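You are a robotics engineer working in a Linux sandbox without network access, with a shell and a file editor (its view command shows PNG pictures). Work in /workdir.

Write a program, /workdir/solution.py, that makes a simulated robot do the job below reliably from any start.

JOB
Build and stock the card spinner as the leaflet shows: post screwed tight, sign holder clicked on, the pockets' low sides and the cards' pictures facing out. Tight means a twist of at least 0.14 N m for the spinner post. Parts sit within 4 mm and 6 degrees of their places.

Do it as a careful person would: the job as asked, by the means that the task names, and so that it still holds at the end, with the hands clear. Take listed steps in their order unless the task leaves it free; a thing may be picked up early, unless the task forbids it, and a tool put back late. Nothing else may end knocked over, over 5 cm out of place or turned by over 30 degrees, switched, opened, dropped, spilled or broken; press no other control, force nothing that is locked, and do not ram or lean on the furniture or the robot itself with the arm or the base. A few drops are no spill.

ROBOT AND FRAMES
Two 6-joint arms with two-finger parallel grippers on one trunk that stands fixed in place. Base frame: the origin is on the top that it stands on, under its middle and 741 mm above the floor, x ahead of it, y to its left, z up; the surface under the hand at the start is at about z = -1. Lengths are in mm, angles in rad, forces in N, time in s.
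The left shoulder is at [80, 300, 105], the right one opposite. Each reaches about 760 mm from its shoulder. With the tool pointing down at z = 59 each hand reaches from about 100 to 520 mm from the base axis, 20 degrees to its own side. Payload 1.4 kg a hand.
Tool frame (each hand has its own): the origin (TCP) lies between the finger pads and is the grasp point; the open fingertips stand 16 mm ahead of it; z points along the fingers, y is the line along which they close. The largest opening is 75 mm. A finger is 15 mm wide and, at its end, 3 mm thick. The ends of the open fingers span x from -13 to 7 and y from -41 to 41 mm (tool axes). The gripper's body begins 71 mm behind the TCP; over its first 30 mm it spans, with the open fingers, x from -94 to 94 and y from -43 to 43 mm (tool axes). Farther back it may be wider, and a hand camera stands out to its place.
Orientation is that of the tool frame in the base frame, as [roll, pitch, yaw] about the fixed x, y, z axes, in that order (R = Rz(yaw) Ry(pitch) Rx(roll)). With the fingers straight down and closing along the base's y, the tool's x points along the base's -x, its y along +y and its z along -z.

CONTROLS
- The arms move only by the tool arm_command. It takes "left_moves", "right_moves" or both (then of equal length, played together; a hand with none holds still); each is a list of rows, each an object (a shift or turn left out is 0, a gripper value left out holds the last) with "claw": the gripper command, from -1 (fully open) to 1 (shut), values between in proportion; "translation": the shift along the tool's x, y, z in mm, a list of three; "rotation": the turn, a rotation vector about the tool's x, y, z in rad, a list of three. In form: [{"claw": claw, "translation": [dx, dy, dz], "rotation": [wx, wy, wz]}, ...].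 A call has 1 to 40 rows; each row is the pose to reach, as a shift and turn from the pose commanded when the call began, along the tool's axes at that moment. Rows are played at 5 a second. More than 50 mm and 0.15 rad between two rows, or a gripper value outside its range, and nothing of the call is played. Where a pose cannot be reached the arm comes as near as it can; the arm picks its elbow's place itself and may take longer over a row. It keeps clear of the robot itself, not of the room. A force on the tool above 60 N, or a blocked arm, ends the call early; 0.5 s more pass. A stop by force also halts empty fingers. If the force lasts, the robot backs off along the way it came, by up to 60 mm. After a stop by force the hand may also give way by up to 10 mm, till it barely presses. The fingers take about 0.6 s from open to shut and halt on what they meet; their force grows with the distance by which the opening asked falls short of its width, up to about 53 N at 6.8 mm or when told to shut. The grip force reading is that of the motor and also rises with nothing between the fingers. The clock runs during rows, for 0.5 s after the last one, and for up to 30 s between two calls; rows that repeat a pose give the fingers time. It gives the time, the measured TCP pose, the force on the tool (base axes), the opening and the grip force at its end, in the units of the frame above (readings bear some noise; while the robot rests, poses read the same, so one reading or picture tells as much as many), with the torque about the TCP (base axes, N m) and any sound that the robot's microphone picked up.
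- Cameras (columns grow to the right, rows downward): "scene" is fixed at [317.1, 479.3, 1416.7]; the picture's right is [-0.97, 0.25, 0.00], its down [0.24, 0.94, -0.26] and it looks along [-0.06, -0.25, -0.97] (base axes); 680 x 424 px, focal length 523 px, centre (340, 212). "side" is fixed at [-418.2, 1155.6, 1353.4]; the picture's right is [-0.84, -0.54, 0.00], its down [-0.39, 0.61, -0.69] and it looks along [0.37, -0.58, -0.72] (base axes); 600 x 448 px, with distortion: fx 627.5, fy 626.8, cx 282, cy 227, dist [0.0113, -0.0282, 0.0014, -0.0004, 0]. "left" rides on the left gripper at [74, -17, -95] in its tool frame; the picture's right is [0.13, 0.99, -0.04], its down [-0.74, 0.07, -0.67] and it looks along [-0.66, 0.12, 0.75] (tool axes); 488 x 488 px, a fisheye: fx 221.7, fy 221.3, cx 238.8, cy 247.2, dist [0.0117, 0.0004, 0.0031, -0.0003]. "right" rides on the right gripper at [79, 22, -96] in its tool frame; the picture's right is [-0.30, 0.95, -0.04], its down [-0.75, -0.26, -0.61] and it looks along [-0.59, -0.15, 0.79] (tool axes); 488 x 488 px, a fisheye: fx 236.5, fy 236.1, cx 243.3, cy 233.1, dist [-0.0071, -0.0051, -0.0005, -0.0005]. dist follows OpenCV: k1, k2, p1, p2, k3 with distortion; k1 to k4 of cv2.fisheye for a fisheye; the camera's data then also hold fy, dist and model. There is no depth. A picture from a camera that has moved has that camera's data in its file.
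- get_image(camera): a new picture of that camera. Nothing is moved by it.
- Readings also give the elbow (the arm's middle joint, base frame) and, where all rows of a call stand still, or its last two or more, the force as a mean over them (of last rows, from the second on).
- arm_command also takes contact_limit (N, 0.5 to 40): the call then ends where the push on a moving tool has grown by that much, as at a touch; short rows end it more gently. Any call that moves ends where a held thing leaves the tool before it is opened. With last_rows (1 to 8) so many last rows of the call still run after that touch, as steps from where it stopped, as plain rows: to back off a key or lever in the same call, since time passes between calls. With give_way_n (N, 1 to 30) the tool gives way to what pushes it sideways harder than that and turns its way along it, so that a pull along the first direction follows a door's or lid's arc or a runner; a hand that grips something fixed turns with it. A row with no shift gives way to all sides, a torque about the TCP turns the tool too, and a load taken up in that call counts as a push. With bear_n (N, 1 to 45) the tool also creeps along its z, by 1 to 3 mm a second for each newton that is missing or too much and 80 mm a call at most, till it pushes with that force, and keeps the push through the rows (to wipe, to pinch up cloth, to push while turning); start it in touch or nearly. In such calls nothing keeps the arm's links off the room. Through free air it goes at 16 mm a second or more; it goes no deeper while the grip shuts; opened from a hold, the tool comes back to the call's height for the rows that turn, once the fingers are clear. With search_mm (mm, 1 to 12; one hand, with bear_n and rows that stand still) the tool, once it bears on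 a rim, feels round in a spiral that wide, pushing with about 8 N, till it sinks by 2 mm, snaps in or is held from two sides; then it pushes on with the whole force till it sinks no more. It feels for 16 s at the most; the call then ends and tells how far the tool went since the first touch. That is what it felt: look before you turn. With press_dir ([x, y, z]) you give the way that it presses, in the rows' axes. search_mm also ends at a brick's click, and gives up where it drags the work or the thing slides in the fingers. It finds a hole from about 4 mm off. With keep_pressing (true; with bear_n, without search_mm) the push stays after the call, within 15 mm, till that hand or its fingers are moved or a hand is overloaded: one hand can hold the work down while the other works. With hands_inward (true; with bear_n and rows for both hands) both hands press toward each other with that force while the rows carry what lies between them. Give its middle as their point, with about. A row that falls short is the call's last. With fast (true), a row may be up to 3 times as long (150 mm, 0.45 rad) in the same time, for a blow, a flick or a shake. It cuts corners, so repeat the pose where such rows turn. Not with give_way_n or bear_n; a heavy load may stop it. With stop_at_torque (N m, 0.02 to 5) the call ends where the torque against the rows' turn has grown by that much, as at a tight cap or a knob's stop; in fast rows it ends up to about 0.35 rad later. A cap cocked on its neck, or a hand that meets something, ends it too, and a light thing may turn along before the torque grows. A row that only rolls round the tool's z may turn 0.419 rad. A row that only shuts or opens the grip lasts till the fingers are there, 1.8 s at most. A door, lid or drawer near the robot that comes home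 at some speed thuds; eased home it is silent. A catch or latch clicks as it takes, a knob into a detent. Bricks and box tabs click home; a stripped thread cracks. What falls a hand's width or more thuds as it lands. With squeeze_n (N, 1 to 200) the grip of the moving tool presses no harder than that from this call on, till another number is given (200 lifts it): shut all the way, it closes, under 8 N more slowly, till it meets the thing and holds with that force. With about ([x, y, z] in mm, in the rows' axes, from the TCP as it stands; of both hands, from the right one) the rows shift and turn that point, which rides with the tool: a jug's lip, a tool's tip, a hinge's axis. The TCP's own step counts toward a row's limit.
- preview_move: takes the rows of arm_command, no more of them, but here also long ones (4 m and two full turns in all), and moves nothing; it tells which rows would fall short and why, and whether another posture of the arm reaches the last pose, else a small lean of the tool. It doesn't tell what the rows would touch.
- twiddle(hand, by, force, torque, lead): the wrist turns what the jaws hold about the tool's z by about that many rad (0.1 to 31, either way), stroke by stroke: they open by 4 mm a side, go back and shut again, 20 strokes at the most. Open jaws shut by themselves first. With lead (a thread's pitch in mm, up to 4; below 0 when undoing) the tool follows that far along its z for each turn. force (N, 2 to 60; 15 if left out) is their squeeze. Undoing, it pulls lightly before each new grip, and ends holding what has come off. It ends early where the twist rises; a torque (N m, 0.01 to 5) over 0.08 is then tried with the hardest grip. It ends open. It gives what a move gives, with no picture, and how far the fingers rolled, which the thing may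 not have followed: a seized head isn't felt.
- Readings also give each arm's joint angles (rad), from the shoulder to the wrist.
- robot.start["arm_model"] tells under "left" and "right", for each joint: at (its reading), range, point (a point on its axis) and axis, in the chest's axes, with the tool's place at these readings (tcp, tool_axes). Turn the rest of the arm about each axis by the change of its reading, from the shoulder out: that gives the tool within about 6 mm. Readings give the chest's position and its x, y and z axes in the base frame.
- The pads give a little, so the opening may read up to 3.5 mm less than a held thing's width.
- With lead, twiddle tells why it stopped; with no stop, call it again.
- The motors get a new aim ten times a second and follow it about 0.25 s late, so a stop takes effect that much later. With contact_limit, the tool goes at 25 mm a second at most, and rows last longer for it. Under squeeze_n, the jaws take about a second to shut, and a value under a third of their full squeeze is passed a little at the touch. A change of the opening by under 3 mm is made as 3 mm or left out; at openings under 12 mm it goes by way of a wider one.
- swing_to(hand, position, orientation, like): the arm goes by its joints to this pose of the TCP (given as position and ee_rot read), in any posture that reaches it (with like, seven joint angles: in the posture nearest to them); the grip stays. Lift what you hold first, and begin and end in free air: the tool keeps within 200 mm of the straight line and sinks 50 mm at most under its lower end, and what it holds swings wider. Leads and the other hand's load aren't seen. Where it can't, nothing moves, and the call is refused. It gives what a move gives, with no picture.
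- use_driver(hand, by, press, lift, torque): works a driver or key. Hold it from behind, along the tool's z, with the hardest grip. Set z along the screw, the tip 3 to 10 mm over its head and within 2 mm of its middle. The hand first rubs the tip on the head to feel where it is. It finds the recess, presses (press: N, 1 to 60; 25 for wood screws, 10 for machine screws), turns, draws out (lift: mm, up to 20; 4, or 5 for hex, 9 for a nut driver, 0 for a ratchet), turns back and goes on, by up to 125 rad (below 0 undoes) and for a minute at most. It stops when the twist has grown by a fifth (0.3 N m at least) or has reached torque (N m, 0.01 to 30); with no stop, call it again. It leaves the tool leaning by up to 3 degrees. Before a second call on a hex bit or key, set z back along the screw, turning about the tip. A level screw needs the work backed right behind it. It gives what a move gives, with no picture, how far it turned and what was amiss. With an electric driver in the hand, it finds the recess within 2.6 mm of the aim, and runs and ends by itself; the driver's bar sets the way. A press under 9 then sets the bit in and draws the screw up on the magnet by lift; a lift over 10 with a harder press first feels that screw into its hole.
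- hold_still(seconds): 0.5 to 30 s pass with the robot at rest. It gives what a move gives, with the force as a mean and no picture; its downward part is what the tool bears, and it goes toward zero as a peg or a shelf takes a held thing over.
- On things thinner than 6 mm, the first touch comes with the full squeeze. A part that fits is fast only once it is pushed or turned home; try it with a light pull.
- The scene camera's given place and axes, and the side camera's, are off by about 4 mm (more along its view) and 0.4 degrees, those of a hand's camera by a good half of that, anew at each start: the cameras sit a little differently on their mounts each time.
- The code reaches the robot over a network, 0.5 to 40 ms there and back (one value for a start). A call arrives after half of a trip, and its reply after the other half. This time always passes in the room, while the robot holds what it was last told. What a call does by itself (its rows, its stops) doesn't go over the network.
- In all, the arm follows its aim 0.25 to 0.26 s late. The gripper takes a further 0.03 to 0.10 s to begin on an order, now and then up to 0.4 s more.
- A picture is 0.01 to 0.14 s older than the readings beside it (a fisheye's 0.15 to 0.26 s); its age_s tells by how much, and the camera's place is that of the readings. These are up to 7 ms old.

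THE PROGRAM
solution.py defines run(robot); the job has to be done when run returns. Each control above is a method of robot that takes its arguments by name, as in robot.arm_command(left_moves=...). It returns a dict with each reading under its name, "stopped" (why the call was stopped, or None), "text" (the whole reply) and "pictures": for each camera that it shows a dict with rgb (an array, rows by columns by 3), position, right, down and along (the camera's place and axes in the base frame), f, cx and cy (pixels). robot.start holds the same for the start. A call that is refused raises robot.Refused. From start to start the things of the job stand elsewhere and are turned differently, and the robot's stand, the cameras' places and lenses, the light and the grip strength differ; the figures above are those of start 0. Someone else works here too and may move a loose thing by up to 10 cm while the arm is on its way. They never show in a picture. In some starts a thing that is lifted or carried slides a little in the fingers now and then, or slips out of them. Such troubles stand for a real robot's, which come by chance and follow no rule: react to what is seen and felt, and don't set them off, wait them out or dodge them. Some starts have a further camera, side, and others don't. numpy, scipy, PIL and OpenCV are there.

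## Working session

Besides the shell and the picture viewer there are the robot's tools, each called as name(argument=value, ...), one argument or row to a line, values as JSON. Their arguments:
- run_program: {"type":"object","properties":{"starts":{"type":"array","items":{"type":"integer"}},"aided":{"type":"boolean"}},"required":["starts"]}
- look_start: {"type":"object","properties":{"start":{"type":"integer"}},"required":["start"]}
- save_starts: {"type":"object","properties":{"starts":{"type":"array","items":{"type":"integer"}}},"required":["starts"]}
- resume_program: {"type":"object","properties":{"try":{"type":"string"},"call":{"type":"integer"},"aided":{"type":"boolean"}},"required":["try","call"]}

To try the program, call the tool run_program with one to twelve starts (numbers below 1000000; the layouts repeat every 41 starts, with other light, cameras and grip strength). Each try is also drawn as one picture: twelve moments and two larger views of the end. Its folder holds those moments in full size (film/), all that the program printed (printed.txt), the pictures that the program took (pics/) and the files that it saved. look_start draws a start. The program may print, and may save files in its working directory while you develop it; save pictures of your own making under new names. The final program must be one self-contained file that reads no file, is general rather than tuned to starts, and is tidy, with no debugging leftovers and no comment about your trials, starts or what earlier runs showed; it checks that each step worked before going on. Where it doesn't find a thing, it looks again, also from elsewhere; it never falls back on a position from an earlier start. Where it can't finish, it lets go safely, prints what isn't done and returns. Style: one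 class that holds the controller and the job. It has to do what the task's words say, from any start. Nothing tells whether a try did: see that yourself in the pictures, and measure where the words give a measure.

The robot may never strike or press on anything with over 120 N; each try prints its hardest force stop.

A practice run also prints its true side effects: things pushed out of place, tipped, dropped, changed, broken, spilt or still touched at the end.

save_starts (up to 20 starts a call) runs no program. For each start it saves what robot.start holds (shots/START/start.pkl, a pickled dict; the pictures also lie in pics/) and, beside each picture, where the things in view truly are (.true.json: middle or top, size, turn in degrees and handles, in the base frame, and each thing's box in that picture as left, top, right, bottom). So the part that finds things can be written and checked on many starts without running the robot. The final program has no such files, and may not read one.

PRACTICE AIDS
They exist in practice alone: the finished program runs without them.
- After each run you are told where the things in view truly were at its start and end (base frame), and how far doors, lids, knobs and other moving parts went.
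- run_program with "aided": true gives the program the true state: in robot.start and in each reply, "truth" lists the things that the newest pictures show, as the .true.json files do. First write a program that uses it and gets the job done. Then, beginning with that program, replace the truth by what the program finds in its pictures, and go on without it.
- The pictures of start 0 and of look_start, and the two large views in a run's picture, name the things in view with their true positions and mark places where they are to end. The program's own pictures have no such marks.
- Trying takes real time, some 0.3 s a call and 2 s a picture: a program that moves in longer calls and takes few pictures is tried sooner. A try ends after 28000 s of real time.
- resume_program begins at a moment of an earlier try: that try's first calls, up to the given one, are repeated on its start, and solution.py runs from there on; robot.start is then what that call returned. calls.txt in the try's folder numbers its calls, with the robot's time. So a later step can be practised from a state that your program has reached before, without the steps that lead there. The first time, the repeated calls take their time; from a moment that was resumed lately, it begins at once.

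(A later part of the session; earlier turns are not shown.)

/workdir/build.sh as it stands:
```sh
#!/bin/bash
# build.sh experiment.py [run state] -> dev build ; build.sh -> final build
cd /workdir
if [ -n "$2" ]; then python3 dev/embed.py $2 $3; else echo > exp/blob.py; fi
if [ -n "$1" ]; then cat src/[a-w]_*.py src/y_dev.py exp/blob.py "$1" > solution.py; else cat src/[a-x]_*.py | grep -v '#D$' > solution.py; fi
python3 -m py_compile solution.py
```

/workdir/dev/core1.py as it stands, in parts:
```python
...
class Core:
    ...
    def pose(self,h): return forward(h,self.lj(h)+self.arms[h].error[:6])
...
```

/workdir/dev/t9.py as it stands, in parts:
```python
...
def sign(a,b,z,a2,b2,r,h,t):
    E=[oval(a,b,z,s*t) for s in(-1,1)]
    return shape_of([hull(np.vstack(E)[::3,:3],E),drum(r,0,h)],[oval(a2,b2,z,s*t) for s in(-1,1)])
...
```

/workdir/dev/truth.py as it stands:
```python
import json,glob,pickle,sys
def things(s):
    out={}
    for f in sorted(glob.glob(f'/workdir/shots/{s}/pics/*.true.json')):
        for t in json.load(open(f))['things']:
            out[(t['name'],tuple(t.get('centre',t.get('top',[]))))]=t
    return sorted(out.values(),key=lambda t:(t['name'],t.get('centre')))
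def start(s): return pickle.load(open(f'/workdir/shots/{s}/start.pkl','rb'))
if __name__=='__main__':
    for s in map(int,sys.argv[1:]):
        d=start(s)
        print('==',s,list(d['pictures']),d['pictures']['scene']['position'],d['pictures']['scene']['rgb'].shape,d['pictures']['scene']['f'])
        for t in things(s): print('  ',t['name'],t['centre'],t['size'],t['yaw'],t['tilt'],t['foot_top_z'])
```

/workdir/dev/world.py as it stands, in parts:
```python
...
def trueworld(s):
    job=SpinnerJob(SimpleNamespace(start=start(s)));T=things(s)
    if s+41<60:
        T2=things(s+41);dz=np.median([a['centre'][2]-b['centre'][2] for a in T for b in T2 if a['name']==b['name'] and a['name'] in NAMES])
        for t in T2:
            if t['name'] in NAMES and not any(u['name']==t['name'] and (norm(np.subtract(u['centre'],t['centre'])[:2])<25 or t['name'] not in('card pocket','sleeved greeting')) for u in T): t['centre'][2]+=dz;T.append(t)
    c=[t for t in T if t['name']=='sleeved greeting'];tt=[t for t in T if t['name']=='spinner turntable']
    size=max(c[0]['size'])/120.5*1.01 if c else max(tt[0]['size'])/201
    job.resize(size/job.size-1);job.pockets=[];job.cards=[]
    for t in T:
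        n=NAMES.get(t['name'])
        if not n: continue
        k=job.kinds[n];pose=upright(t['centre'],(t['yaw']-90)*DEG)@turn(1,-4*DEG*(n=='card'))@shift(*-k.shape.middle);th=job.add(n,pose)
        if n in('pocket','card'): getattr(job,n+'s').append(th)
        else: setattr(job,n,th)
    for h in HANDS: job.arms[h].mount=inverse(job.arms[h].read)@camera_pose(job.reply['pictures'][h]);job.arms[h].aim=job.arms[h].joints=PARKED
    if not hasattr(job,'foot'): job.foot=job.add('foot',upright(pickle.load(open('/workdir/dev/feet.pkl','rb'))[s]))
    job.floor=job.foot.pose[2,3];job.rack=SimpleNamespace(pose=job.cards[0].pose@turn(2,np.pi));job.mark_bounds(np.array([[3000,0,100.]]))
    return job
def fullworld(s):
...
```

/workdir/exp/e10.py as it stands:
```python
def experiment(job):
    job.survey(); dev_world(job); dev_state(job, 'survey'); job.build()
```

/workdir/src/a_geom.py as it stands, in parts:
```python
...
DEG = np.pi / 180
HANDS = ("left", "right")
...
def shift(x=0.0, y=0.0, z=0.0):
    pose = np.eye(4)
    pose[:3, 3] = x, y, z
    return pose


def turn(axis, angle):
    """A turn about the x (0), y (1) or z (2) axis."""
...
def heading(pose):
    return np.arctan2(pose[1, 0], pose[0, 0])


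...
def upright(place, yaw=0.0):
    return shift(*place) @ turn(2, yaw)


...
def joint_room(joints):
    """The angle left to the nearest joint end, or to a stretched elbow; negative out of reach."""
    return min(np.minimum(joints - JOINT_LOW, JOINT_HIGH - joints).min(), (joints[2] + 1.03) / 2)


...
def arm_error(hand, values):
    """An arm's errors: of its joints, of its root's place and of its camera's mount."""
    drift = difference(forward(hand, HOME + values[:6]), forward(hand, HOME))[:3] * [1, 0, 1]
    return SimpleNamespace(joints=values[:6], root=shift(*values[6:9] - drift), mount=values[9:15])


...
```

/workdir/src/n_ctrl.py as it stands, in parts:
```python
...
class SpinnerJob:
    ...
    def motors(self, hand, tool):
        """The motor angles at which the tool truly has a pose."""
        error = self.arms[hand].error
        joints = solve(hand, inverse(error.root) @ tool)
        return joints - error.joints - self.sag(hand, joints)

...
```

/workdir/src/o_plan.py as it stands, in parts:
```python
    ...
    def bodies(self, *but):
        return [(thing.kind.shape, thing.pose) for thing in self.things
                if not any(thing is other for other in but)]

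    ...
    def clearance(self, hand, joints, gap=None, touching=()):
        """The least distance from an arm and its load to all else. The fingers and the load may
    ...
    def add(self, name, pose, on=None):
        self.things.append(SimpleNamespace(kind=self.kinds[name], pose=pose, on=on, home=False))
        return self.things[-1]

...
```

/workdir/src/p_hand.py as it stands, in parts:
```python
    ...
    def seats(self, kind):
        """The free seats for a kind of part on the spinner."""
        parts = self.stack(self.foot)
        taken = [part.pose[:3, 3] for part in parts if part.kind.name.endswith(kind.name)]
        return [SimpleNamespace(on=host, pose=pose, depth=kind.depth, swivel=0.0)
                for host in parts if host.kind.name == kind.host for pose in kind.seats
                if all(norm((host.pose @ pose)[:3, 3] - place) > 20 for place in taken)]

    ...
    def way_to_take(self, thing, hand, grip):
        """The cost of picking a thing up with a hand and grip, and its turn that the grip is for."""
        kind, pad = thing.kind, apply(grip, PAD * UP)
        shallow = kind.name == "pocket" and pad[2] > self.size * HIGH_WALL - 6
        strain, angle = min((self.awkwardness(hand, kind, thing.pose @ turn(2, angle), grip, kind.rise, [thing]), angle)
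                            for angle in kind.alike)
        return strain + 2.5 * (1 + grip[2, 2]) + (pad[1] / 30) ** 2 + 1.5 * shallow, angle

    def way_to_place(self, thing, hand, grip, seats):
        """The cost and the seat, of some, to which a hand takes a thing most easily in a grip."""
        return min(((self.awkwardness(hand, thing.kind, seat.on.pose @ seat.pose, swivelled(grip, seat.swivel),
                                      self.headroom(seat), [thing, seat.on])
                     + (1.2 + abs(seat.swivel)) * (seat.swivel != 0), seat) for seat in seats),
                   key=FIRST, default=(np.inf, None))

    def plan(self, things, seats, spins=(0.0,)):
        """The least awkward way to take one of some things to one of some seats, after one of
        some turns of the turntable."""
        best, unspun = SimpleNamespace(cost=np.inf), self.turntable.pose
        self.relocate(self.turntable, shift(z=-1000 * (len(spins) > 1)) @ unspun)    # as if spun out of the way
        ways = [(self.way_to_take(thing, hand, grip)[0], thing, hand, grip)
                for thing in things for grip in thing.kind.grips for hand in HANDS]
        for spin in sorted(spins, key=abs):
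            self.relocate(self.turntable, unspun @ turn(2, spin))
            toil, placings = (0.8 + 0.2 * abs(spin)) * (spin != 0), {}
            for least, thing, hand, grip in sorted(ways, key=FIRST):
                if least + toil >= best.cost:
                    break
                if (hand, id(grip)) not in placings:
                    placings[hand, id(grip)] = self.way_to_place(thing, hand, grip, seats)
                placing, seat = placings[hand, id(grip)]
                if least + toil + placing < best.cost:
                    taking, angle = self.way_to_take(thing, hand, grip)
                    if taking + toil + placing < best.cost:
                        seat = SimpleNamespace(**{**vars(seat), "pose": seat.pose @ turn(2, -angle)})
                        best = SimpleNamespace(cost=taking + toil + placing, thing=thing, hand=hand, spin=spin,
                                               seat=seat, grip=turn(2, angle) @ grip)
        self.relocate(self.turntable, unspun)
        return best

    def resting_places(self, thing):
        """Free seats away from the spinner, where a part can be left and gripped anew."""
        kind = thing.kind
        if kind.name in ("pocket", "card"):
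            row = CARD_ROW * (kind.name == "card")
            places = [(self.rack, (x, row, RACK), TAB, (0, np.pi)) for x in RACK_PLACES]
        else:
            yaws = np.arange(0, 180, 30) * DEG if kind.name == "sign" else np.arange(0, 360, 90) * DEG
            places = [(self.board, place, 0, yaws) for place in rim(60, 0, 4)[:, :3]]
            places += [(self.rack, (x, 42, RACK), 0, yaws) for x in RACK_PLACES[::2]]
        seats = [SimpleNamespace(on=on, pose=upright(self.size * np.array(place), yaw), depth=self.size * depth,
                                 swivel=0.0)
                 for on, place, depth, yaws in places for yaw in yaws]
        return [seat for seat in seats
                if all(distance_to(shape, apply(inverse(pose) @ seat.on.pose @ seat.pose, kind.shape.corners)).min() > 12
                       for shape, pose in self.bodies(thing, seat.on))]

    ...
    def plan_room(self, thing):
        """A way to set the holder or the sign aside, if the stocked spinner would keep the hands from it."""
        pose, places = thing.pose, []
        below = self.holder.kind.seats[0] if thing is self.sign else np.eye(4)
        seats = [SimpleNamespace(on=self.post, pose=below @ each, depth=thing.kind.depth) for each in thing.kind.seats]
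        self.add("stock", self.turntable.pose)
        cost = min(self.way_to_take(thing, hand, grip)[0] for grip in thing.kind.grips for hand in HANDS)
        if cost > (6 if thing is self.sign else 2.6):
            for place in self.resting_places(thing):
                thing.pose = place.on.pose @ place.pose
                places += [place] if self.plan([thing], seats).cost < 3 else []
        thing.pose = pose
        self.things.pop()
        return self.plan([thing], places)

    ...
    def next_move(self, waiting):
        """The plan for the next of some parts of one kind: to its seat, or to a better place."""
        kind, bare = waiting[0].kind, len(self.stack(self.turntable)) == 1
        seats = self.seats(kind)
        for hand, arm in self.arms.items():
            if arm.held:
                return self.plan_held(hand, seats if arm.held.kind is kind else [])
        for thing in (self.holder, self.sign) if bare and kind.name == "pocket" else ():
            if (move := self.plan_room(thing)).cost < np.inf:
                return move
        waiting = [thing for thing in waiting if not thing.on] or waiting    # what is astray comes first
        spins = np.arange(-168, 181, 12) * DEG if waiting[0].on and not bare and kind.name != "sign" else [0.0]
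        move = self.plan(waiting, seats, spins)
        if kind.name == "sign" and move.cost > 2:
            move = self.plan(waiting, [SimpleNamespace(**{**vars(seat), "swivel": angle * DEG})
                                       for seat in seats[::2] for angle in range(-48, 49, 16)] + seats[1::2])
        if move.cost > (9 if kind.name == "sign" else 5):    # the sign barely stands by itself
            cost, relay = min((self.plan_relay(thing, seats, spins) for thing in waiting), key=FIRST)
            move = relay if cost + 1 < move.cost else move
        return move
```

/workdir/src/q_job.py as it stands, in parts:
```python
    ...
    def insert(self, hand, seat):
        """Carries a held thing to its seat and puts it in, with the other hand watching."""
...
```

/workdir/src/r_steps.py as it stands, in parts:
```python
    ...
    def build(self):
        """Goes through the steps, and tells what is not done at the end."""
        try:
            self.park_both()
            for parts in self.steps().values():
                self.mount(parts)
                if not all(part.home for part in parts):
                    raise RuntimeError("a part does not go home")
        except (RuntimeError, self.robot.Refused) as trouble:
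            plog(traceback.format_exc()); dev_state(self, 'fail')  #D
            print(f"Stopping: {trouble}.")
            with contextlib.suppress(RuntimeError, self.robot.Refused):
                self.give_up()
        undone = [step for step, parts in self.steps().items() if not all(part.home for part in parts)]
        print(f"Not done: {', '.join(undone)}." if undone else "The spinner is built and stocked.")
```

```bash
cd /workdir && cat src/d_parts.py && sed -n 1,60p src/n_ctrl.py
```

```text
# ---------------------------------------------------------------------------- the parts

# The kit's measures at size 1; its true size is found from the turntable. Each part's frame lies
# in the middle of its underside. The low side of a pocket and the picture of a card face along x.
COLLAR, SPINDLE, STUD = 20.0, 73.0, 85.0
BEARING, DISC, HUB = 10.0, 15.5, 38.0
SLOT_CIRCLE, SLOT_STEP = 78.1, 72 * DEG
POST_SHOULDER, POST, THREAD = 107.5, 115.5, 5.4
HOLDER, SOCKET = 29.2, 15.5
TAB, POCKET_FLOOR, LOW_WALL, HIGH_WALL = 11.0, 3.3, 32.6, 62.6
CARD = 119.5
RACK, RACK_PLACES, CARD_ROW = 17.0, 46.6 * np.arange(-2, 3), -113.3


def kit(size):
    """The kinds of parts: their shapes, and by what colour, section and turns they are found."""
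    slot = frame((-5.2, 5.2), (-21, 21), 0)
    slots = [turn(2, i * SLOT_STEP) @ shift(SLOT_CIRCLE, 0, DISC) for i in range(5)]
    ovals = [moved(shift(x, 0, 42) @ np.diag([1, 37, 21, 1]) @ turn(1, np.pi / 2), rim(1, 0, 60))
             for x in (-1.7, 1.7)]
    rack = box((-116.5, 116.5), (-171.3, 61.7), (0, RACK))
    shapes = {
        "foot": shape_of([drum(65.2, 0, 8.2), drum(23.3, 13.7, COLLAR, 19.1), drum(6.7, COLLAR, SPINDLE),
                          drum(2.3, SPINDLE, STUD), hull(drum(64, 8, 13.5, 23).corners)]),
        "bearing": shape_of([drum(19.1, 0, BEARING)], [rim(8.0, BEARING), rim(19.1, 3.3), rim(19.1, 6.7)]),
        "turntable": shape_of([drum(100.4, 0, DISC), drum(18.6, DISC, HUB - 0.4)],
                              [moved(pose, slot) for pose in slots] + [rim(6.8, HUB - 0.4)]),
        "post": shape_of([drum(11.3, 0, 3), drum(11.3, 3, 7, 7.5), drum(7.5, 7, POST_SHOULDER),
                          drum(5.8, POST_SHOULDER, POST)]),
        "holder": shape_of([drum(13.3, 0.6, HOLDER - 1.2, bevel=1.5)], [rim(4.5, HOLDER - 1.2)]),
        "sign": shape_of([hull(np.vstack(ovals)[::2, :3], ovals), drum(4, 0, 24)]),
        "pocket": shape_of([box((-6.3, -3.1), (-47.7, 47.7), (0, HIGH_WALL)),
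                            box((-3.1, 6.3), (-47.7, 47.7), (0, LOW_WALL)),
                            box((-4, 4), (-19.5, 19.5), (-TAB, 0))],
                           [frame((-3.1, 3.1), (-44.6, 44.6), LOW_WALL)]),
        "card": shape_of([box((-1.5, 1.5), (-43.7, 43.7), (0, CARD))]),
        "stocked card": shape_of([hull(np.vstack([frame((-4, 2), (-43.7, 43.7), 0),    # all that it sways through
                                                  frame((-1.5, 14), (-43.7, 43.7), CARD)])[:, :3])]),
        "stock": shape_of([drum(98, 0, DISC + POCKET_FLOOR + CARD, 104)]),    # the room that pockets and cards take
        "rack": shape_of([rack], [moved(shift(x, 0, RACK), slot) for x in RACK_PLACES]),
        "full rack": shape_of([rack] + [box((x - 5, x + 5), (-48.3, 48.3), (RACK, RACK + HIGH_WALL))
                                        for x in RACK_PLACES]
                              + [hull(box((x - 2, x + 2), (CARD_ROW - 44, CARD_ROW + 44),
                                          (RACK, RACK + CARD)).corners) for x in RACK_PLACES]),
    }
    shapes["fallen post"] = shapes["post"]
    any_way, one_way, two_ways = np.arange(-90, 90, 6) * DEG, [0.0], [0.0, np.pi]
    level, reversible = [np.eye(4)], [turn(2, angle) for angle in two_ways]
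    leans = [turn(2, yaw) @ turn(1, 14 * DEG) for yaw in np.arange(0, 360, 60) * DEG]
    fallen = [way @ shift(0, size * POST / 2, 9) @ turn(0, np.pi / 2) for way in reversible]
    # The colour, the section that has it, the yaws of that section, the attitudes in which the
    # part shows such a section, and the mass (kg).
    traits = {
        "foot": ("white", [drum(62, 5, 9)], one_way, level, 0.8),
        "bearing": ("steel", [drum(17, 8, 10)], one_way, level + leans, 0.05),
        "turntable": ("pink", [drum(17, 28, 32)], one_way, [turn(2, i * SLOT_STEP / 4) for i in range(4)], 0.29),
        "post": ("brass", [drum(6, 73, 77)], one_way, level, 0.12),
        "fallen post": ("brass", [box((-5, 5), (-48, 48), (7, 11))], any_way, fallen, 0.12),
        "holder": ("pink", [drum(12, 16, 20)], one_way, level, 0.01),
        "sign": ("white", [box((-1, 1), (-32, 32), (40, 44))], any_way, level, 0.01),
        "pocket": ("teal", [box((-4, 4), (-46, 46), (23, 27))], any_way, reversible, 0.04),
        "card": ("white", [box((-1, 1), (-41, 41), (88, 92))], any_way, level, 0.01),
        "full rack": ("teal", [box((x - 3, x + 3), (-46, 46), (62, 66)) for x in RACK_PLACES],
                      any_way, reversible, 0.8),
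    }
    traits.update({name: (None, [rack], any_way, level, 0.01) for name in ("stocked card", "stock", "rack")})
    kinds = {name: SimpleNamespace(name=name, shape=scaled(shapes[name], size), colour=colour,
                                   section=scaled(shape_of(section), size), yaws=yaws, attitudes=attitudes,
                                   weight=9.81 * mass * size ** 3)
             for name, (colour, section, yaws, attitudes, mass) in traits.items()}
    # Where the pads may go, how thick the part is there, the turns that leave it alike for the
    # fingers, their squeeze (N), and how far it rises till it is free.
    all_ways = np.arange(0, 360, 15) * DEG
    holds = {
        "bearing": ([(0, 0, 11 / size)], 38.2, all_ways, 40, 20),
        "turntable": ([(0, 0, 27.5)], 37.2, all_ways, 200, 25),
        "post": ([(0, 0, 70), (0, 0, 88)], 15.0, all_ways, 200, 30),
        "holder": ([(0, 0, 19)], 26.6, all_ways, 200, 25),
        "sign": ([(0, 0, 46)], 3.4, two_ways, 30, 25),
        "pocket": ([(-4.7, y, 54) for y in (0, -17, 17, -34, 34)] + [(-4.7, y, 59) for y in (0, -10, 10)],
                   3.2, one_way, 40, 25),
        "card": ([(0, y, CARD - z) for y in (0, -24, 24) for z in (18, 28, 38)], 3.0, one_way, 25, 22),
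        "stocked card": ([(5, 0, CARD - 18)], 3.0, one_way, 25, 22),
    }
    for name, (pads, thickness, alike, squeeze, rise) in holds.items():
        grips = [hand_pose(size * np.array(pad), yaw * DEG, pitch * DEG) @ shift(z=-PAD) for pad in pads
                 for yaw in ((90, -90) if alike is one_way else (90,)) for pitch in range(-40, 73, 8)]
        vars(kinds[name]).update(grips=grips, thickness=size * thickness, alike=alike, squeeze=squeeze,
                                 opening=size * thickness + (17 if thickness > 6 else 14), rise=rise)
    kinds["stocked card"].opening += 12
    # The part that it sits on, its poses there, and how deep it goes in.
    seats = {
        "bearing": ("foot", [upright(COLLAR * UP, yaw) for yaw in all_ways], STUD - COLLAR),
        "turntable": ("foot", [upright((COLLAR + BEARING) * UP, yaw) for yaw in all_ways],
                      STUD - COLLAR - BEARING),
        "post": ("foot", [upright((SPINDLE + THREAD) * UP, yaw) for yaw in all_ways], STUD - SPINDLE - THREAD),
        "holder": ("post", [upright(POST_SHOULDER * UP, yaw) for yaw in all_ways], POST - POST_SHOULDER),
        "sign": ("holder", [upright((HOLDER - SOCKET) * UP, yaw) for yaw in all_ways], SOCKET),
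        "pocket": ("turntable", slots, TAB),
        "card": ("pocket", [shift(1.0, 0, POCKET_FLOOR) @ turn(1, -3 * DEG)], LOW_WALL - POCKET_FLOOR),
    }
    for name, (host, poses, depth) in seats.items():
        vars(kinds[name]).update(host=host, depth=size * depth, stand_off=6.0 * (name == "card"),
                                 seats=[shift(*(size - 1) * pose[:3, 3]) @ pose for pose in poses],
                                 on_spindle=name in ("bearing", "turntable"))
    return kinds


# ---------------------------------------------------------------------------- the robot and its job

OPEN, HOVER = 75.0, 6.0
TOP_MIDDLE, TOP_EXTENT = (300, 0), (330, 820)    # the part of the top that the hands reach
# Rounds of places, off the middle of a seat, at which a part is tried.
SEARCH = 1.5 * np.array([[(0, 0), (0, 1), (0, -1)], [(0, 0), (1, 0), (-1, 0)], [(0, 0), (1, 1), (-1, -1)],
                         [(0, 0), (1, -1), (-1, 1)], [(0, 2), (0, -2), (2, 0)]])
SWAYS = (0.0, 2.5, -2.5, 4.5, -4.5, 0.0)
TIGHT = 0.24    # N m: well above the twist that is asked, for the reading is rough
MOST_GIVE = 0.4    # rad: how far a motor may lag behind its aim
CLICKS = {"snap", "click"}
MISHAPS = 4    # how many are put right in one step of the job before it is given up
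REST = np.array([0.0, -0.35, 0.1, 1.3, 0.0, 0.0])
PARKED = np.array([0.0, -0.55, -0.05, 1.4, 0.0, 0.0])
FIRST = operator.itemgetter(0)
OTHER = {"left": "right", "right": "left"}
MIRROR = {"left": np.ones(6), "right": np.array([-1.0, 1, 1, 1, -1, -1])}
# High postures of the left arm, between the arms' roots, from which it overlooks the top.
OVERLOOKS = np.array([(-0.6, -0.1, 0.2, 1.4, 0.6, 1.2), (-0.7, 0.1, -0.4, 1.3, -0.2, 1.5),
                      (-0.4, -0.3, 0.4, 0.8, -0.3, 0.6), (0.0, -0.4, 0.3, 1.4, -0.6, -0.6),
                      (0.0, -0.5, 0.2, 1.4, -0.5, -1.1), (-0.4, -0.2, 0.1, 1.3, -0.4, -1.1),
                      (-0.5, 0.2, -0.6, 1.4, -0.2, -1.1), (-0.3, -0.1, 0.1, 1.4, 0.8, -1.5),
                      (-0.4, -0.2, 0.2, 1.4, 0.7, -0.9), REST])


class SpinnerJob:
    """Drives the arms, keeps track of the parts, and builds the spinner."""

    def __init__(self, robot):
        self.robot = robot
        self.arms = {hand: SimpleNamespace(error=arm_error(hand, np.zeros(15)), swing=None, held=None,
                                           load=0.0, bias=np.zeros(3), space=[None])
                     for hand in HANDS}
        self.size, self.floor, self.things, self.heard = 0.94, -5.0, [], set()
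        self.kinds, self.rng = kit(self.size), np.random.default_rng(0)
        self.note(robot.start)
        for arm in self.arms.values():
            arm.aim, arm.sent, arm.press = arm.joints, arm.read, 0.0

    # ------------------------------------------------------------------------ moving

    def note(self, reply):
        """Takes over a reply's readings."""
        self.reply = reply
        self.heard |= {sound for sound in CLICKS if sound in reply.get("text", "").partition("heard:")[2]}
        for hand, arm in self.arms.items():
            arm.read = shift(*reply[hand + "_position"])
            arm.read[:3, :3] = Rotation.from_euler("xyz", reply[hand + "_ee_rot"]).as_matrix()
            arm.joints, arm.gap = solve(hand, arm.read), reply[hand + "_finger_gap"]
            swing = arm.joints[0]
            arm.swing = np.clip(swing if arm.swing is None else arm.swing,
                                swing - FIRST_JOINT_PLAY, swing + FIRST_JOINT_PLAY)

    def sag(self, hand, joints):
        return sag(hand, joints, self.arms[hand].load)

    def bent(self, hand):
        """The joint angles with the play and sag that the motors do not see."""
```

```bash
cd /workdir && python3 - <<'E'
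import sys; sys.path.insert(0,'/workdir/dev'); from ed import *
s=open('/workdir/src/d_parts.py').read()
s=s.rstrip('\n')+'''


def seat_on(on, pose, depth, swivel=0.0):
    """A seat: the thing that it is on, the pose there, how deep a part goes in, and by how much the
    part is turned in the fingers beforehand."""
    return SimpleNamespace(on=on, pose=pose, depth=depth, swivel=swivel)

'''
open('/workdir/src/d_parts.py','w').write(s)
sub('p_hand.py','SimpleNamespace(on=host, pose=pose, depth=kind.depth, swivel=0.0)\n                for host','seat_on(host, pose, kind.depth) for host')
sub('p_hand.py','seat = SimpleNamespace(**{**vars(seat), "pose": seat.pose @ turn(2, -angle)})','seat = seat_on(seat.on, seat.pose @ turn(2, -angle), seat.depth, seat.swivel)')
sub('p_hand.py','''SimpleNamespace(on=on, pose=upright(self.size * np.array(place), yaw), depth=self.size * depth,
                                 swivel=0.0)''','seat_on(on, upright(self.size * np.array(place), yaw), self.size * depth)')
sub('p_hand.py','SimpleNamespace(on=self.post, pose=below @ each, depth=thing.kind.depth)','seat_on(self.post, below @ each, thing.kind.depth)')
sub('p_hand.py','SimpleNamespace(**{**vars(seat), "swivel": angle * DEG})','seat_on(seat.on, seat.pose, seat.depth, angle * DEG)')
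sub('r_steps.py','except (RuntimeError, self.robot.Refused) as trouble:','except Exception as trouble:    # whatever it is, the hands let go safely')
E
grep -n "SimpleNamespace" src/*.py | cut -c1-150; sed -n '/def seats/,/def headroom/p' src/p_hand.py; ./build.sh exp/e10.py
cd dev && export OMP_NUM_THREADS=1 OPENBLAS_NUM_THREADS=1 && (timeout 560 python3 t24.py 7 16 20 22 > /tmp/a.txt 2>&1 &  timeout 560 python3 t24.py 7 26 36 > /tmp/b.txt 2>&1; wait); cat /tmp/a.txt /tmp/b.txt | cut -c1-200
```

```text
src/a_geom.py:8:from types import SimpleNamespace
src/a_geom.py:193:    return SimpleNamespace(focal=np.array([picture["f"], picture.get("fy", picture["f"])]),
src/a_geom.py:256:    return SimpleNamespace(joints=values[:6], root=shift(*values[6:9] - drift), mount=values[9:15])
src/b_shape.py:34:    return SimpleNamespace(planes=planes, corners=np.asarray(corners, float), edges=list(edges),
src/b_shape.py:53:    return SimpleNamespace(corners=corners, middle=middle, reach=norm(corners - middle).max(), **fields)
src/c_fit.py:111:    return SimpleNamespace(pose=pose, growth=total[6], share=share, count=len(points), change=total)
src/d_parts.py:69:    kinds = {name: SimpleNamespace(name=name, shape=scaled(shapes[name], size), colour=colour,
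src/d_parts.py:114:    return SimpleNamespace(on=on, pose=pose, depth=depth, swivel=swivel)
src/n_ctrl.py:33:        self.arms = {hand: SimpleNamespace(error=arm_error(hand, np.zeros(15)), swing=None, held=None,
src/n_ctrl.py:161:        view = SimpleNamespace(hand=hand, rgb=np.array(picture["rgb"]), lens=lens_of(picture),
src/o_plan.py:181:        self.things.append(SimpleNamespace(kind=self.kinds[name], pose=pose, on=on, home=False))
src/o_plan.py:226:        self.zone = SimpleNamespace(pose=self.rack.pose,
src/o_plan.py:271:        self.board = SimpleNamespace(kind=SimpleNamespace(name="board"), on=None,
src/o_plan.py:310:        kind = SimpleNamespace(**{**vars(thing.kind), "shape": shape})
src/p_hand.py:73:        best, unspun = SimpleNamespace(cost=np.inf), self.turntable.pose
src/p_hand.py:90:                        best = SimpleNamespace(cost=taking + toil + placing, thing=thing, hand=hand, spin=spin,
src/p_hand.py:171:        return SimpleNamespace(cost=cost, thing=thing, hand=hand, spin=0.0, seat=seat, grip=grip)
src/y_dev.py:5:DEV = SimpleNamespace(log=[], views=[], calls=0, truth={}, extra=[], n=0, miss=[])
src/y_dev.py:18:    self.situate(v); v.call = DEV.calls; v.truth = DEV.truth; DEV.views.append(SimpleNamespace(**{k: getattr(v, k) for k in ('hand', '
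    def seats(self, kind):
        """The free seats for a kind of part on the spinner."""
        parts = self.stack(self.foot)
        taken = [part.pose[:3, 3] for part in parts if part.kind.name.endswith(kind.name)]
        return [seat_on(host, pose, kind.depth) for host in parts if host.kind.name == kind.host for pose in kind.seats
                if all(norm((host.pose @ pose)[:3, 3] - place) > 20 for place in taken)]

    def headroom(self, seat):
16 93 l0|l1|l1|l0l0l1(-114/-120)l1l3>rackl0|l2(-60)l2l4(137/180)(36)l2r1>rack(96)l1|l1|STUCK 54
20 93 l0|l0|l0|l0l1(-36)l1r2r3|r2l2l2(-108)r2l2|l1|l3| 28
22 99 l1|l1|r1|r0r1r1(-96)r0r1|r3r3(48)r3r4r2>rack(84)r2|r1|l2| 46
26 99 l1|l0|l1|r0r1r1r2(155/180)r0|r1r2r2(60)r2r2|r1|l2| 38
36 90 l1|l0|l0|l0l0l0l0l2|l1(48)l0(72)l0(72)l0(72)l0|l0|l2| 32
```

```bash
cd /workdir/dev && cat world.py && cat > t50.py <<'E'
from world import *
s=int(sys.argv[2])
job=fullworld(s)
R=np.random.default_rng(int(sys.argv[1])+s)
for h in HANDS: job.arms[h].error=arm_error(h,np.r_[R.normal(size=6)*[.3,.3,.4,3,1.5,1.5]*DEG,np.zeros(9)])
print({h:(job.arms[h].error.joints/DEG).round(1) for h in HANDS})
for t in (job.foot,job.sign,job.holder,job.post,job.bearing,job.turntable,job.rack): print(t.kind.name,t.pose[:3,3].round(),round(heading(t.pose)/DEG))
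print(job.zone.pose[:3,3], [ (b[1][:3,3]+b[0].middle).round() for b in job.bodies()][:3])
def put(t,on,pose): t.pose=on.pose@pose; t.on=on
put(job.bearing,job.foot,job.bearing.kind.seats[0]);put(job.turntable,job.foot,job.turntable.kind.seats[0]);put(job.post,job.foot,job.post.kind.seats[0])
job.add("stock", job.turntable.pose)
for hand in HANDS:
    print(hand,[(round(np.arctan2(-g[2,0],-g[2,2])/DEG),round(job.way_to_take(job.sign,hand,g)[0],1)) for g in job.sign.kind.grips])
put(job.holder,job.post,job.holder.kind.seats[0])
for hand in HANDS:
    print(hand,'take w/o holder',[(round(np.arctan2(-g[2,0],-g[2,2])/DEG),round(job.way_to_take(job.sign,hand,g)[0],1)) for g in job.sign.kind.grips])
    print(hand,'place',[(round(np.arctan2(-g[2,0],-g[2,2])/DEG),round(job.way_to_place(job.sign,hand,g,job.seats(job.sign.kind))[0],1)) for g in job.sign.kind.grips])
E
python3 t50.py 7 16 | sed 's/np.float64//g'
```

```text
from lib import *
from truth import things,start
NAMES={'spinner foot':'foot','thrust bearing':'bearing','spinner turntable':'turntable','spinner post':'post','sign holder':'holder','oval sign':'sign','card pocket':'pocket','sleeved greeting':'card'}
def trueworld(s):
    job=SpinnerJob(SimpleNamespace(start=start(s)));T=things(s)
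    if s+41<60:
        T2=things(s+41);dz=np.median([a['centre'][2]-b['centre'][2] for a in T for b in T2 if a['name']==b['name'] and a['name'] in NAMES])
        for t in T2:
            if t['name'] in NAMES and not any(u['name']==t['name'] and (norm(np.subtract(u['centre'],t['centre'])[:2])<25 or t['name'] not in('card pocket','sleeved greeting')) for u in T): t['centre'][2]+=dz;T.append(t)
    c=[t for t in T if t['name']=='sleeved greeting'];tt=[t for t in T if t['name']=='spinner turntable']
    size=max(c[0]['size'])/120.5*1.01 if c else max(tt[0]['size'])/201
    job.resize(size/job.size-1);job.pockets=[];job.cards=[]
    for t in T:
        n=NAMES.get(t['name'])
        if not n: continue
        k=job.kinds[n];pose=upright(t['centre'],(t['yaw']-90)*DEG)@turn(1,-4*DEG*(n=='card'))@shift(*-k.shape.middle);th=job.add(n,pose)
        if n in('pocket','card'): getattr(job,n+'s').append(th)
        else: setattr(job,n,th)
    for h in HANDS: job.arms[h].mount=inverse(job.arms[h].read)@camera_pose(job.reply['pictures'][h]);job.arms[h].aim=job.arms[h].joints=PARKED
    if not hasattr(job,'foot'): job.foot=job.add('foot',upright(pickle.load(open('/workdir/dev/feet.pkl','rb'))[s]))
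    job.floor=job.foot.pose[2,3];job.rack=SimpleNamespace(pose=job.cards[0].pose@turn(2,np.pi));job.mark_bounds(np.array([[3000,0,100.]]))
    return job
def fullworld(s):
    job=trueworld(s);z=job.size
    if not all(hasattr(job,n) for n in('bearing','turntable','post','holder','sign')) or len(job.cards)<5: return None
    R=upright(np.mean([c.pose[:3,3] for c in job.cards],0),heading(job.cards[0].pose)+np.pi)@shift(0,-z*CARD_ROW,-z*RACK)
    if len(job.pockets)==5: R[:2,3]=np.mean([c.pose[:2,3] for c in job.pockets],0)
    job.rack=job.add('rack',R)
    for t in job.cards+job.pockets: t.on=job.rack
    for h in HANDS: job.arms[h].aim=job.berth(h)
    job.board=SimpleNamespace(pose=job.turntable.pose,kind=SimpleNamespace(name='board'))
    return job
{'left': array([ 0.2,  0.1, -0. , -7. ,  0.6, -3.2]), 'right': array([ 0.3,  0.2,  0.3,  2.5,  0.4, -0.8])}
foot [423. 270.  -1.] 0
sign [465. 403.   8.] -170
holder [352. 443.   7.] -89
post [418. 437.   8.] 57
bearing [300. 458.   7.] 69
turntable [417. 569.   8.] 95
rack [354.  82.  -2.] -17
[233.09   2.2   14.55] [array([266., 108.,  41.]), array([310.,  95.,  41.]), array([354.,  82.,  41.])]
left [(-40, (inf)), (-32, (inf)), (-24, (inf)), (-16, (inf)), (-8, (inf)), (0, (inf)), (8, (inf)), (16, (inf)), (24, (inf)), (32, (inf)), (40, (inf)), (48, (inf)), (56, (inf)), (64, (inf)), (72, (inf))]
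right [(-40, (inf)), (-32, (inf)), (-24, (inf)), (-16, (inf)), (-8, (inf)), (0, (inf)), (8, (inf)), (16, (inf)), (24, (inf)), (32, (inf)), (40, (inf)), (48, (inf)), (56, (inf)), (64, (inf)), (72, (inf))]
left take w/o holder [(-40, (inf)), (-32, (inf)), (-24, (inf)), (-16, (inf)), (-8, (inf)), (0, (inf)), (8, (inf)), (16, (inf)), (24, (inf)), (32, (inf)), (40, (inf)), (48, (inf)), (56, (inf)), (64, (inf)), (72, (inf))]
left place [(-40, inf), (-32, inf), (-24, inf), (-16, inf), (-8, inf), (0, inf), (8, inf), (16, inf), (24, inf), (32, (2.4)), (40, (0.6)), (48, (0.3)), (56, (0.0)), (64, (0.0)), (72, (0.0))]
right take w/o holder [(-40, (inf)), (-32, (inf)), (-24, (inf)), (-16, (inf)), (-8, (inf)), (0, (inf)), (8, (inf)), (16, (inf)), (24, (inf)), (32, (inf)), (40, (inf)), (48, (inf)), (56, (inf)), (64, (inf)), (72, (inf))]
right place [(-40, inf), (-32, inf), (-24, inf), (-16, inf), (-8, inf), (0, inf), (8, inf), (16, inf), (24, inf), (32, inf), (40, inf), (48, inf), (56, inf), (64, inf), (72, inf)]
```

```bash
cd /workdir/dev && sed -n '1,75p' ../src/o_plan.py && sed -n '/def mark_bounds/,/def level/p' ../src/o_plan.py && cat >> t50.py <<'E'
hand='left';k=job.sign.kind
for g in k.grips:
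  for a in k.alike:
    tool=job.sign.pose@turn(2,a)@g; q=job.motors(hand,tool); 
    job.things[-1].pose=shift(z=-1000)@job.things[-1].pose;c0=job.clearance(hand,q,k.opening,touching=[job.sign]);job.things[-1].pose=shift(z=1000)@job.things[-1].pose
    print(round(np.arctan2(-g[2,0],-g[2,2])/DEG),round(a/DEG),q.round(2),round(joint_room(q),2),round(job.clearance(hand,q,k.opening,touching=[job.sign])),round(c0))
E
python3 t50.py 7 16 | sed 's/np.float64//g' | tail -30
```

```text
    # ------------------------------------------------------------------------ keeping clear

    def bodies(self, *but):
        return [(thing.kind.shape, thing.pose) for thing in self.things
                if not any(thing is other for other in but)]

    def balls(self, hand, joints, gap):
        """The middles and radii of balls that fill an arm, and of points on what it holds."""
        arm = self.arms[hand]
        bent = joints + self.sag(hand, joints)
        middles, radii = arm_balls(hand, bent + arm.error.joints, gap, arm.mount)
        load = np.zeros((0, 3))
        if arm.held:
            load = apply(true_pose(hand, bent, arm.error) @ arm.in_hand, arm.held.kind.shape.edges[::3, :3])
        return np.vstack([apply(arm.error.root, middles), load]), np.r_[radii, np.zeros(len(load))]

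    def space_of(self, hand):
        """The balls that fill a resting arm."""
        arm = self.arms[hand]
        if arm.space[0] is not arm.aim:
            middles, radii = self.balls(hand, arm.aim, OPEN)
            arm.space = arm.aim, middles[(radii > 6) | (radii == 0)], radii[(radii > 6) | (radii == 0)]
        return arm.space[1:]

    def clearance(self, hand, joints, gap=None, touching=()):
        """The least distance from an arm and its load to all else. The fingers and the load may
        meet the things that they are touching."""
        arm = self.arms[hand]
        middles, radii = self.balls(hand, joints, arm.gap if gap is None else gap)
        bulky = np.arange(len(radii)) < np.count_nonzero(radii) - 2 * len(FINGER_BALLS)
        local = apply(inverse(self.zone.pose), middles[2:])[:, :2]
        others, their_radii = self.space_of(OTHER[hand])
        own = self_clearance(hand, middles, radii)
        if own < 45:    # the robot guards itself too, by its motors' angles
            own = min(own, self_clearance(hand, *arm_balls(hand, joints, OPEN, arm.mount)))
        gaps = [(middles[:, 2] - radii - self.floor - np.where(bulky, 25, -25 if touching else 8))[2:],
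                np.minimum(local - self.zone.low, self.zone.high - local).min(1) - radii[2:],
                self.clutter.query(middles, distance_upper_bound=100)[0] - radii - 14,
                (cdist(middles, others) - their_radii).min(1) - radii - 30, own,
                (middles[LINK_BALLS - 2] - ARM_ROOT[hand]) @ turn(2, joints[0])[:3, 0] - 35]    # wrist to first axis
        middles, radii, bulky = middles[1:], radii[1:], bulky[1:]    # the shoulder stays where it is
        for each in self.things:
            shape, local = each.kind.shape, apply(inverse(each.pose), middles)
            near = norm(local - shape.middle) < shape.reach + radii + 30
            if any(each is touched for touched in touching):
                near &= bulky
            if each is not arm.held and near.any():
                gaps.append(distance_to(shape, local[near]) - radii[near])
        self.why = int(np.argmin([each.min() for each in gaps]))  #D
        return min(each.min() for each in gaps)

    def route(self, hand, goal):
        """Postures by which an arm gets to a goal, clear of everything."""
        start = self.arms[hand].aim
        ends = [(forward(hand, joints)[:3, 3], self.clearance(hand, joints)) for joints in (start, goal)]

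        def clear(a, b, margin):
            count = int(abs(a - b).max() / 0.025) + 2
            for joints in self.rng.permutation(np.linspace(a, b, count)):
                place = forward(hand, joints)[:3, 3]
                need = min([margin] + [min(room, 6) - 2 + norm(place - end) / 10 for end, room in ends])
                if self.clearance(hand, joints) < need:
                    return False
            return True

        def escapes(joints):
            pose = forward(hand, joints)
            ways = [shift(z=up) @ pose @ shift(z=-back) for up, back in ((40, 0), (0, 50), (60, 40), (120, 0))]
            ways = [np.minimum(solve(hand, way), JOINT_HIGH) for way in ways]
            ways += [joints - [0, lift, bend, 0, 0, 0] for lift, bend in ((0.15, 0.1), (0.3, 0), (0.3, 0.25))]
            ways += [np.r_[joints[0], PARKED[1:4], joints[4:]], np.r_[joints[0], PARKED[1:]]]
            ways += list(joints + self.rng.normal(size=(8, 6)) * 0.2 - [0, 0.2, 0, 0, 0, 0])
            return [way for way in ways if joint_room(way) >= 0]

    def mark_bounds(self, cloud):
        """Notes the clutter around the parts, and the zone that the arms keep to, clear of walls."""
        cloud = cloud[cloud[:, 2] > self.floor + 28]
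        for shape, pose in self.bodies():
            cloud = cloud[distance_to(shape, apply(inverse(pose), cloud)) > 22]
        cloud = cloud[np.unique((cloud / 6).round(), axis=0, return_index=True)[1]]
        company = KDTree(cloud).query_ball_point(cloud, 70, return_length=True)
        self.clutter = KDTree(cloud[company > (cloud[:, 2] - self.floor) / 25])    # lone high points are mismatches
        back = inverse(self.rack.pose)
        corners = np.vstack([apply(back @ pose, shape.corners) for shape, pose in self.bodies()])[:, :2]
        arms = np.vstack([apply(back, self.balls(hand, joints, OPEN)[0][:LINK_BALLS])
                          for hand in HANDS for joints in (REST, PARKED)])[:, :2]
        self.zone = SimpleNamespace(pose=self.rack.pose,
                                    low=np.minimum(corners.min(0) - [400, 290], arms.min(0) - 95),
                                    high=np.maximum(corners.max(0) + [200, 290], arms.max(0) + 95))

    def level(self, views):
-40 0 [-0.09  0.9  -0.51  1.51  0.66  1.29] 0.01 -67 -8
-40 180 [ 0.54  1.03 -0.75  1.69 -0.66 -1.05] -0.17 25 25
-32 0 [-0.06  0.84 -0.48  1.46  0.54  1.36] 0.06 -69 2
-32 180 [ 0.51  0.94 -0.67  1.61 -0.54 -1.12] -0.09 29 29
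-24 0 [-0.02  0.79 -0.46  1.44  0.4   1.42] 0.08 -73 7
-24 180 [ 0.47  0.87 -0.61  1.55 -0.41 -1.19] -0.03 12 29
-16 0 [ 0.03  0.75 -0.46  1.42  0.27  1.48] 0.1 -72 14
-16 180 [ 0.43  0.82 -0.57  1.5  -0.28 -1.25] 0.02 7 29
-8 0 [ 0.08  0.72 -0.45  1.42  0.13  1.53] 0.1 -59 17
-8 180 [ 0.38  0.77 -0.53  1.47 -0.15 -1.31] 0.05 -1 30
0 0 [ 0.13  0.71 -0.46  1.43 -0.01  1.59] 0.09 -47 18
0 180 [ 0.33  0.74 -0.51  1.45 -0.01 -1.36] 0.07 -12 29
8 0 [ 0.19  0.71 -0.48  1.45 -0.15  1.64] 0.07 -37 20
8 180 [ 0.27  0.71 -0.49  1.44  0.13 -1.41] 0.08 -25 27
16 0 [ 0.24  0.72 -0.5   1.48 -0.29  1.7 ] 0.04 -29 21
16 180 [ 0.22  0.71 -0.48  1.43  0.27 -1.47] 0.09 -32 25
24 0 [ 0.3   0.75 -0.54  1.52 -0.43  1.76] -0.0 -17 23
24 180 [ 0.16  0.71 -0.47  1.44  0.41 -1.53] 0.08 -31 23
32 0 [ 0.35  0.79 -0.58  1.58 -0.56  1.84] -0.06 -11 25
32 180 [ 0.11  0.73 -0.48  1.47  0.55 -1.59] 0.05 -30 21
40 0 [ 0.4   0.85 -0.65  1.67 -0.69  1.92] -0.15 -2 27
40 180 [ 0.05  0.76 -0.5   1.51  0.69 -1.67] 0.01 -32 19
48 0 [ 0.45  0.93 -0.73  1.78 -0.81  2.03] -0.26 13 26
48 180 [ 0.01  0.81 -0.53  1.58  0.82 -1.76] -0.06 -36 6
56 0 [ 0.49  1.03 -0.86  1.94 -0.92  2.16] -0.42 6 6
56 180 [-0.04  0.88 -0.59  1.68  0.94 -1.88] -0.16 -42 -14
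64 0 [ 0.52  1.2  -1.08  2.18 -1.02  2.32] -0.66 -14 -14
64 180 [-0.07  0.98 -0.68  1.84  1.05 -2.03] -0.32 -53 -17
72 0 [ 0.55  1.33 -1.21  2.41 -1.1   2.54] -0.89 -35 -35
72 180 [-0.1   1.12 -0.84  2.09  1.15 -2.26] -0.57 -65 -38
```

```bash
cd /workdir && ./build.sh exp/e10.py
```

```text
(no output)
```

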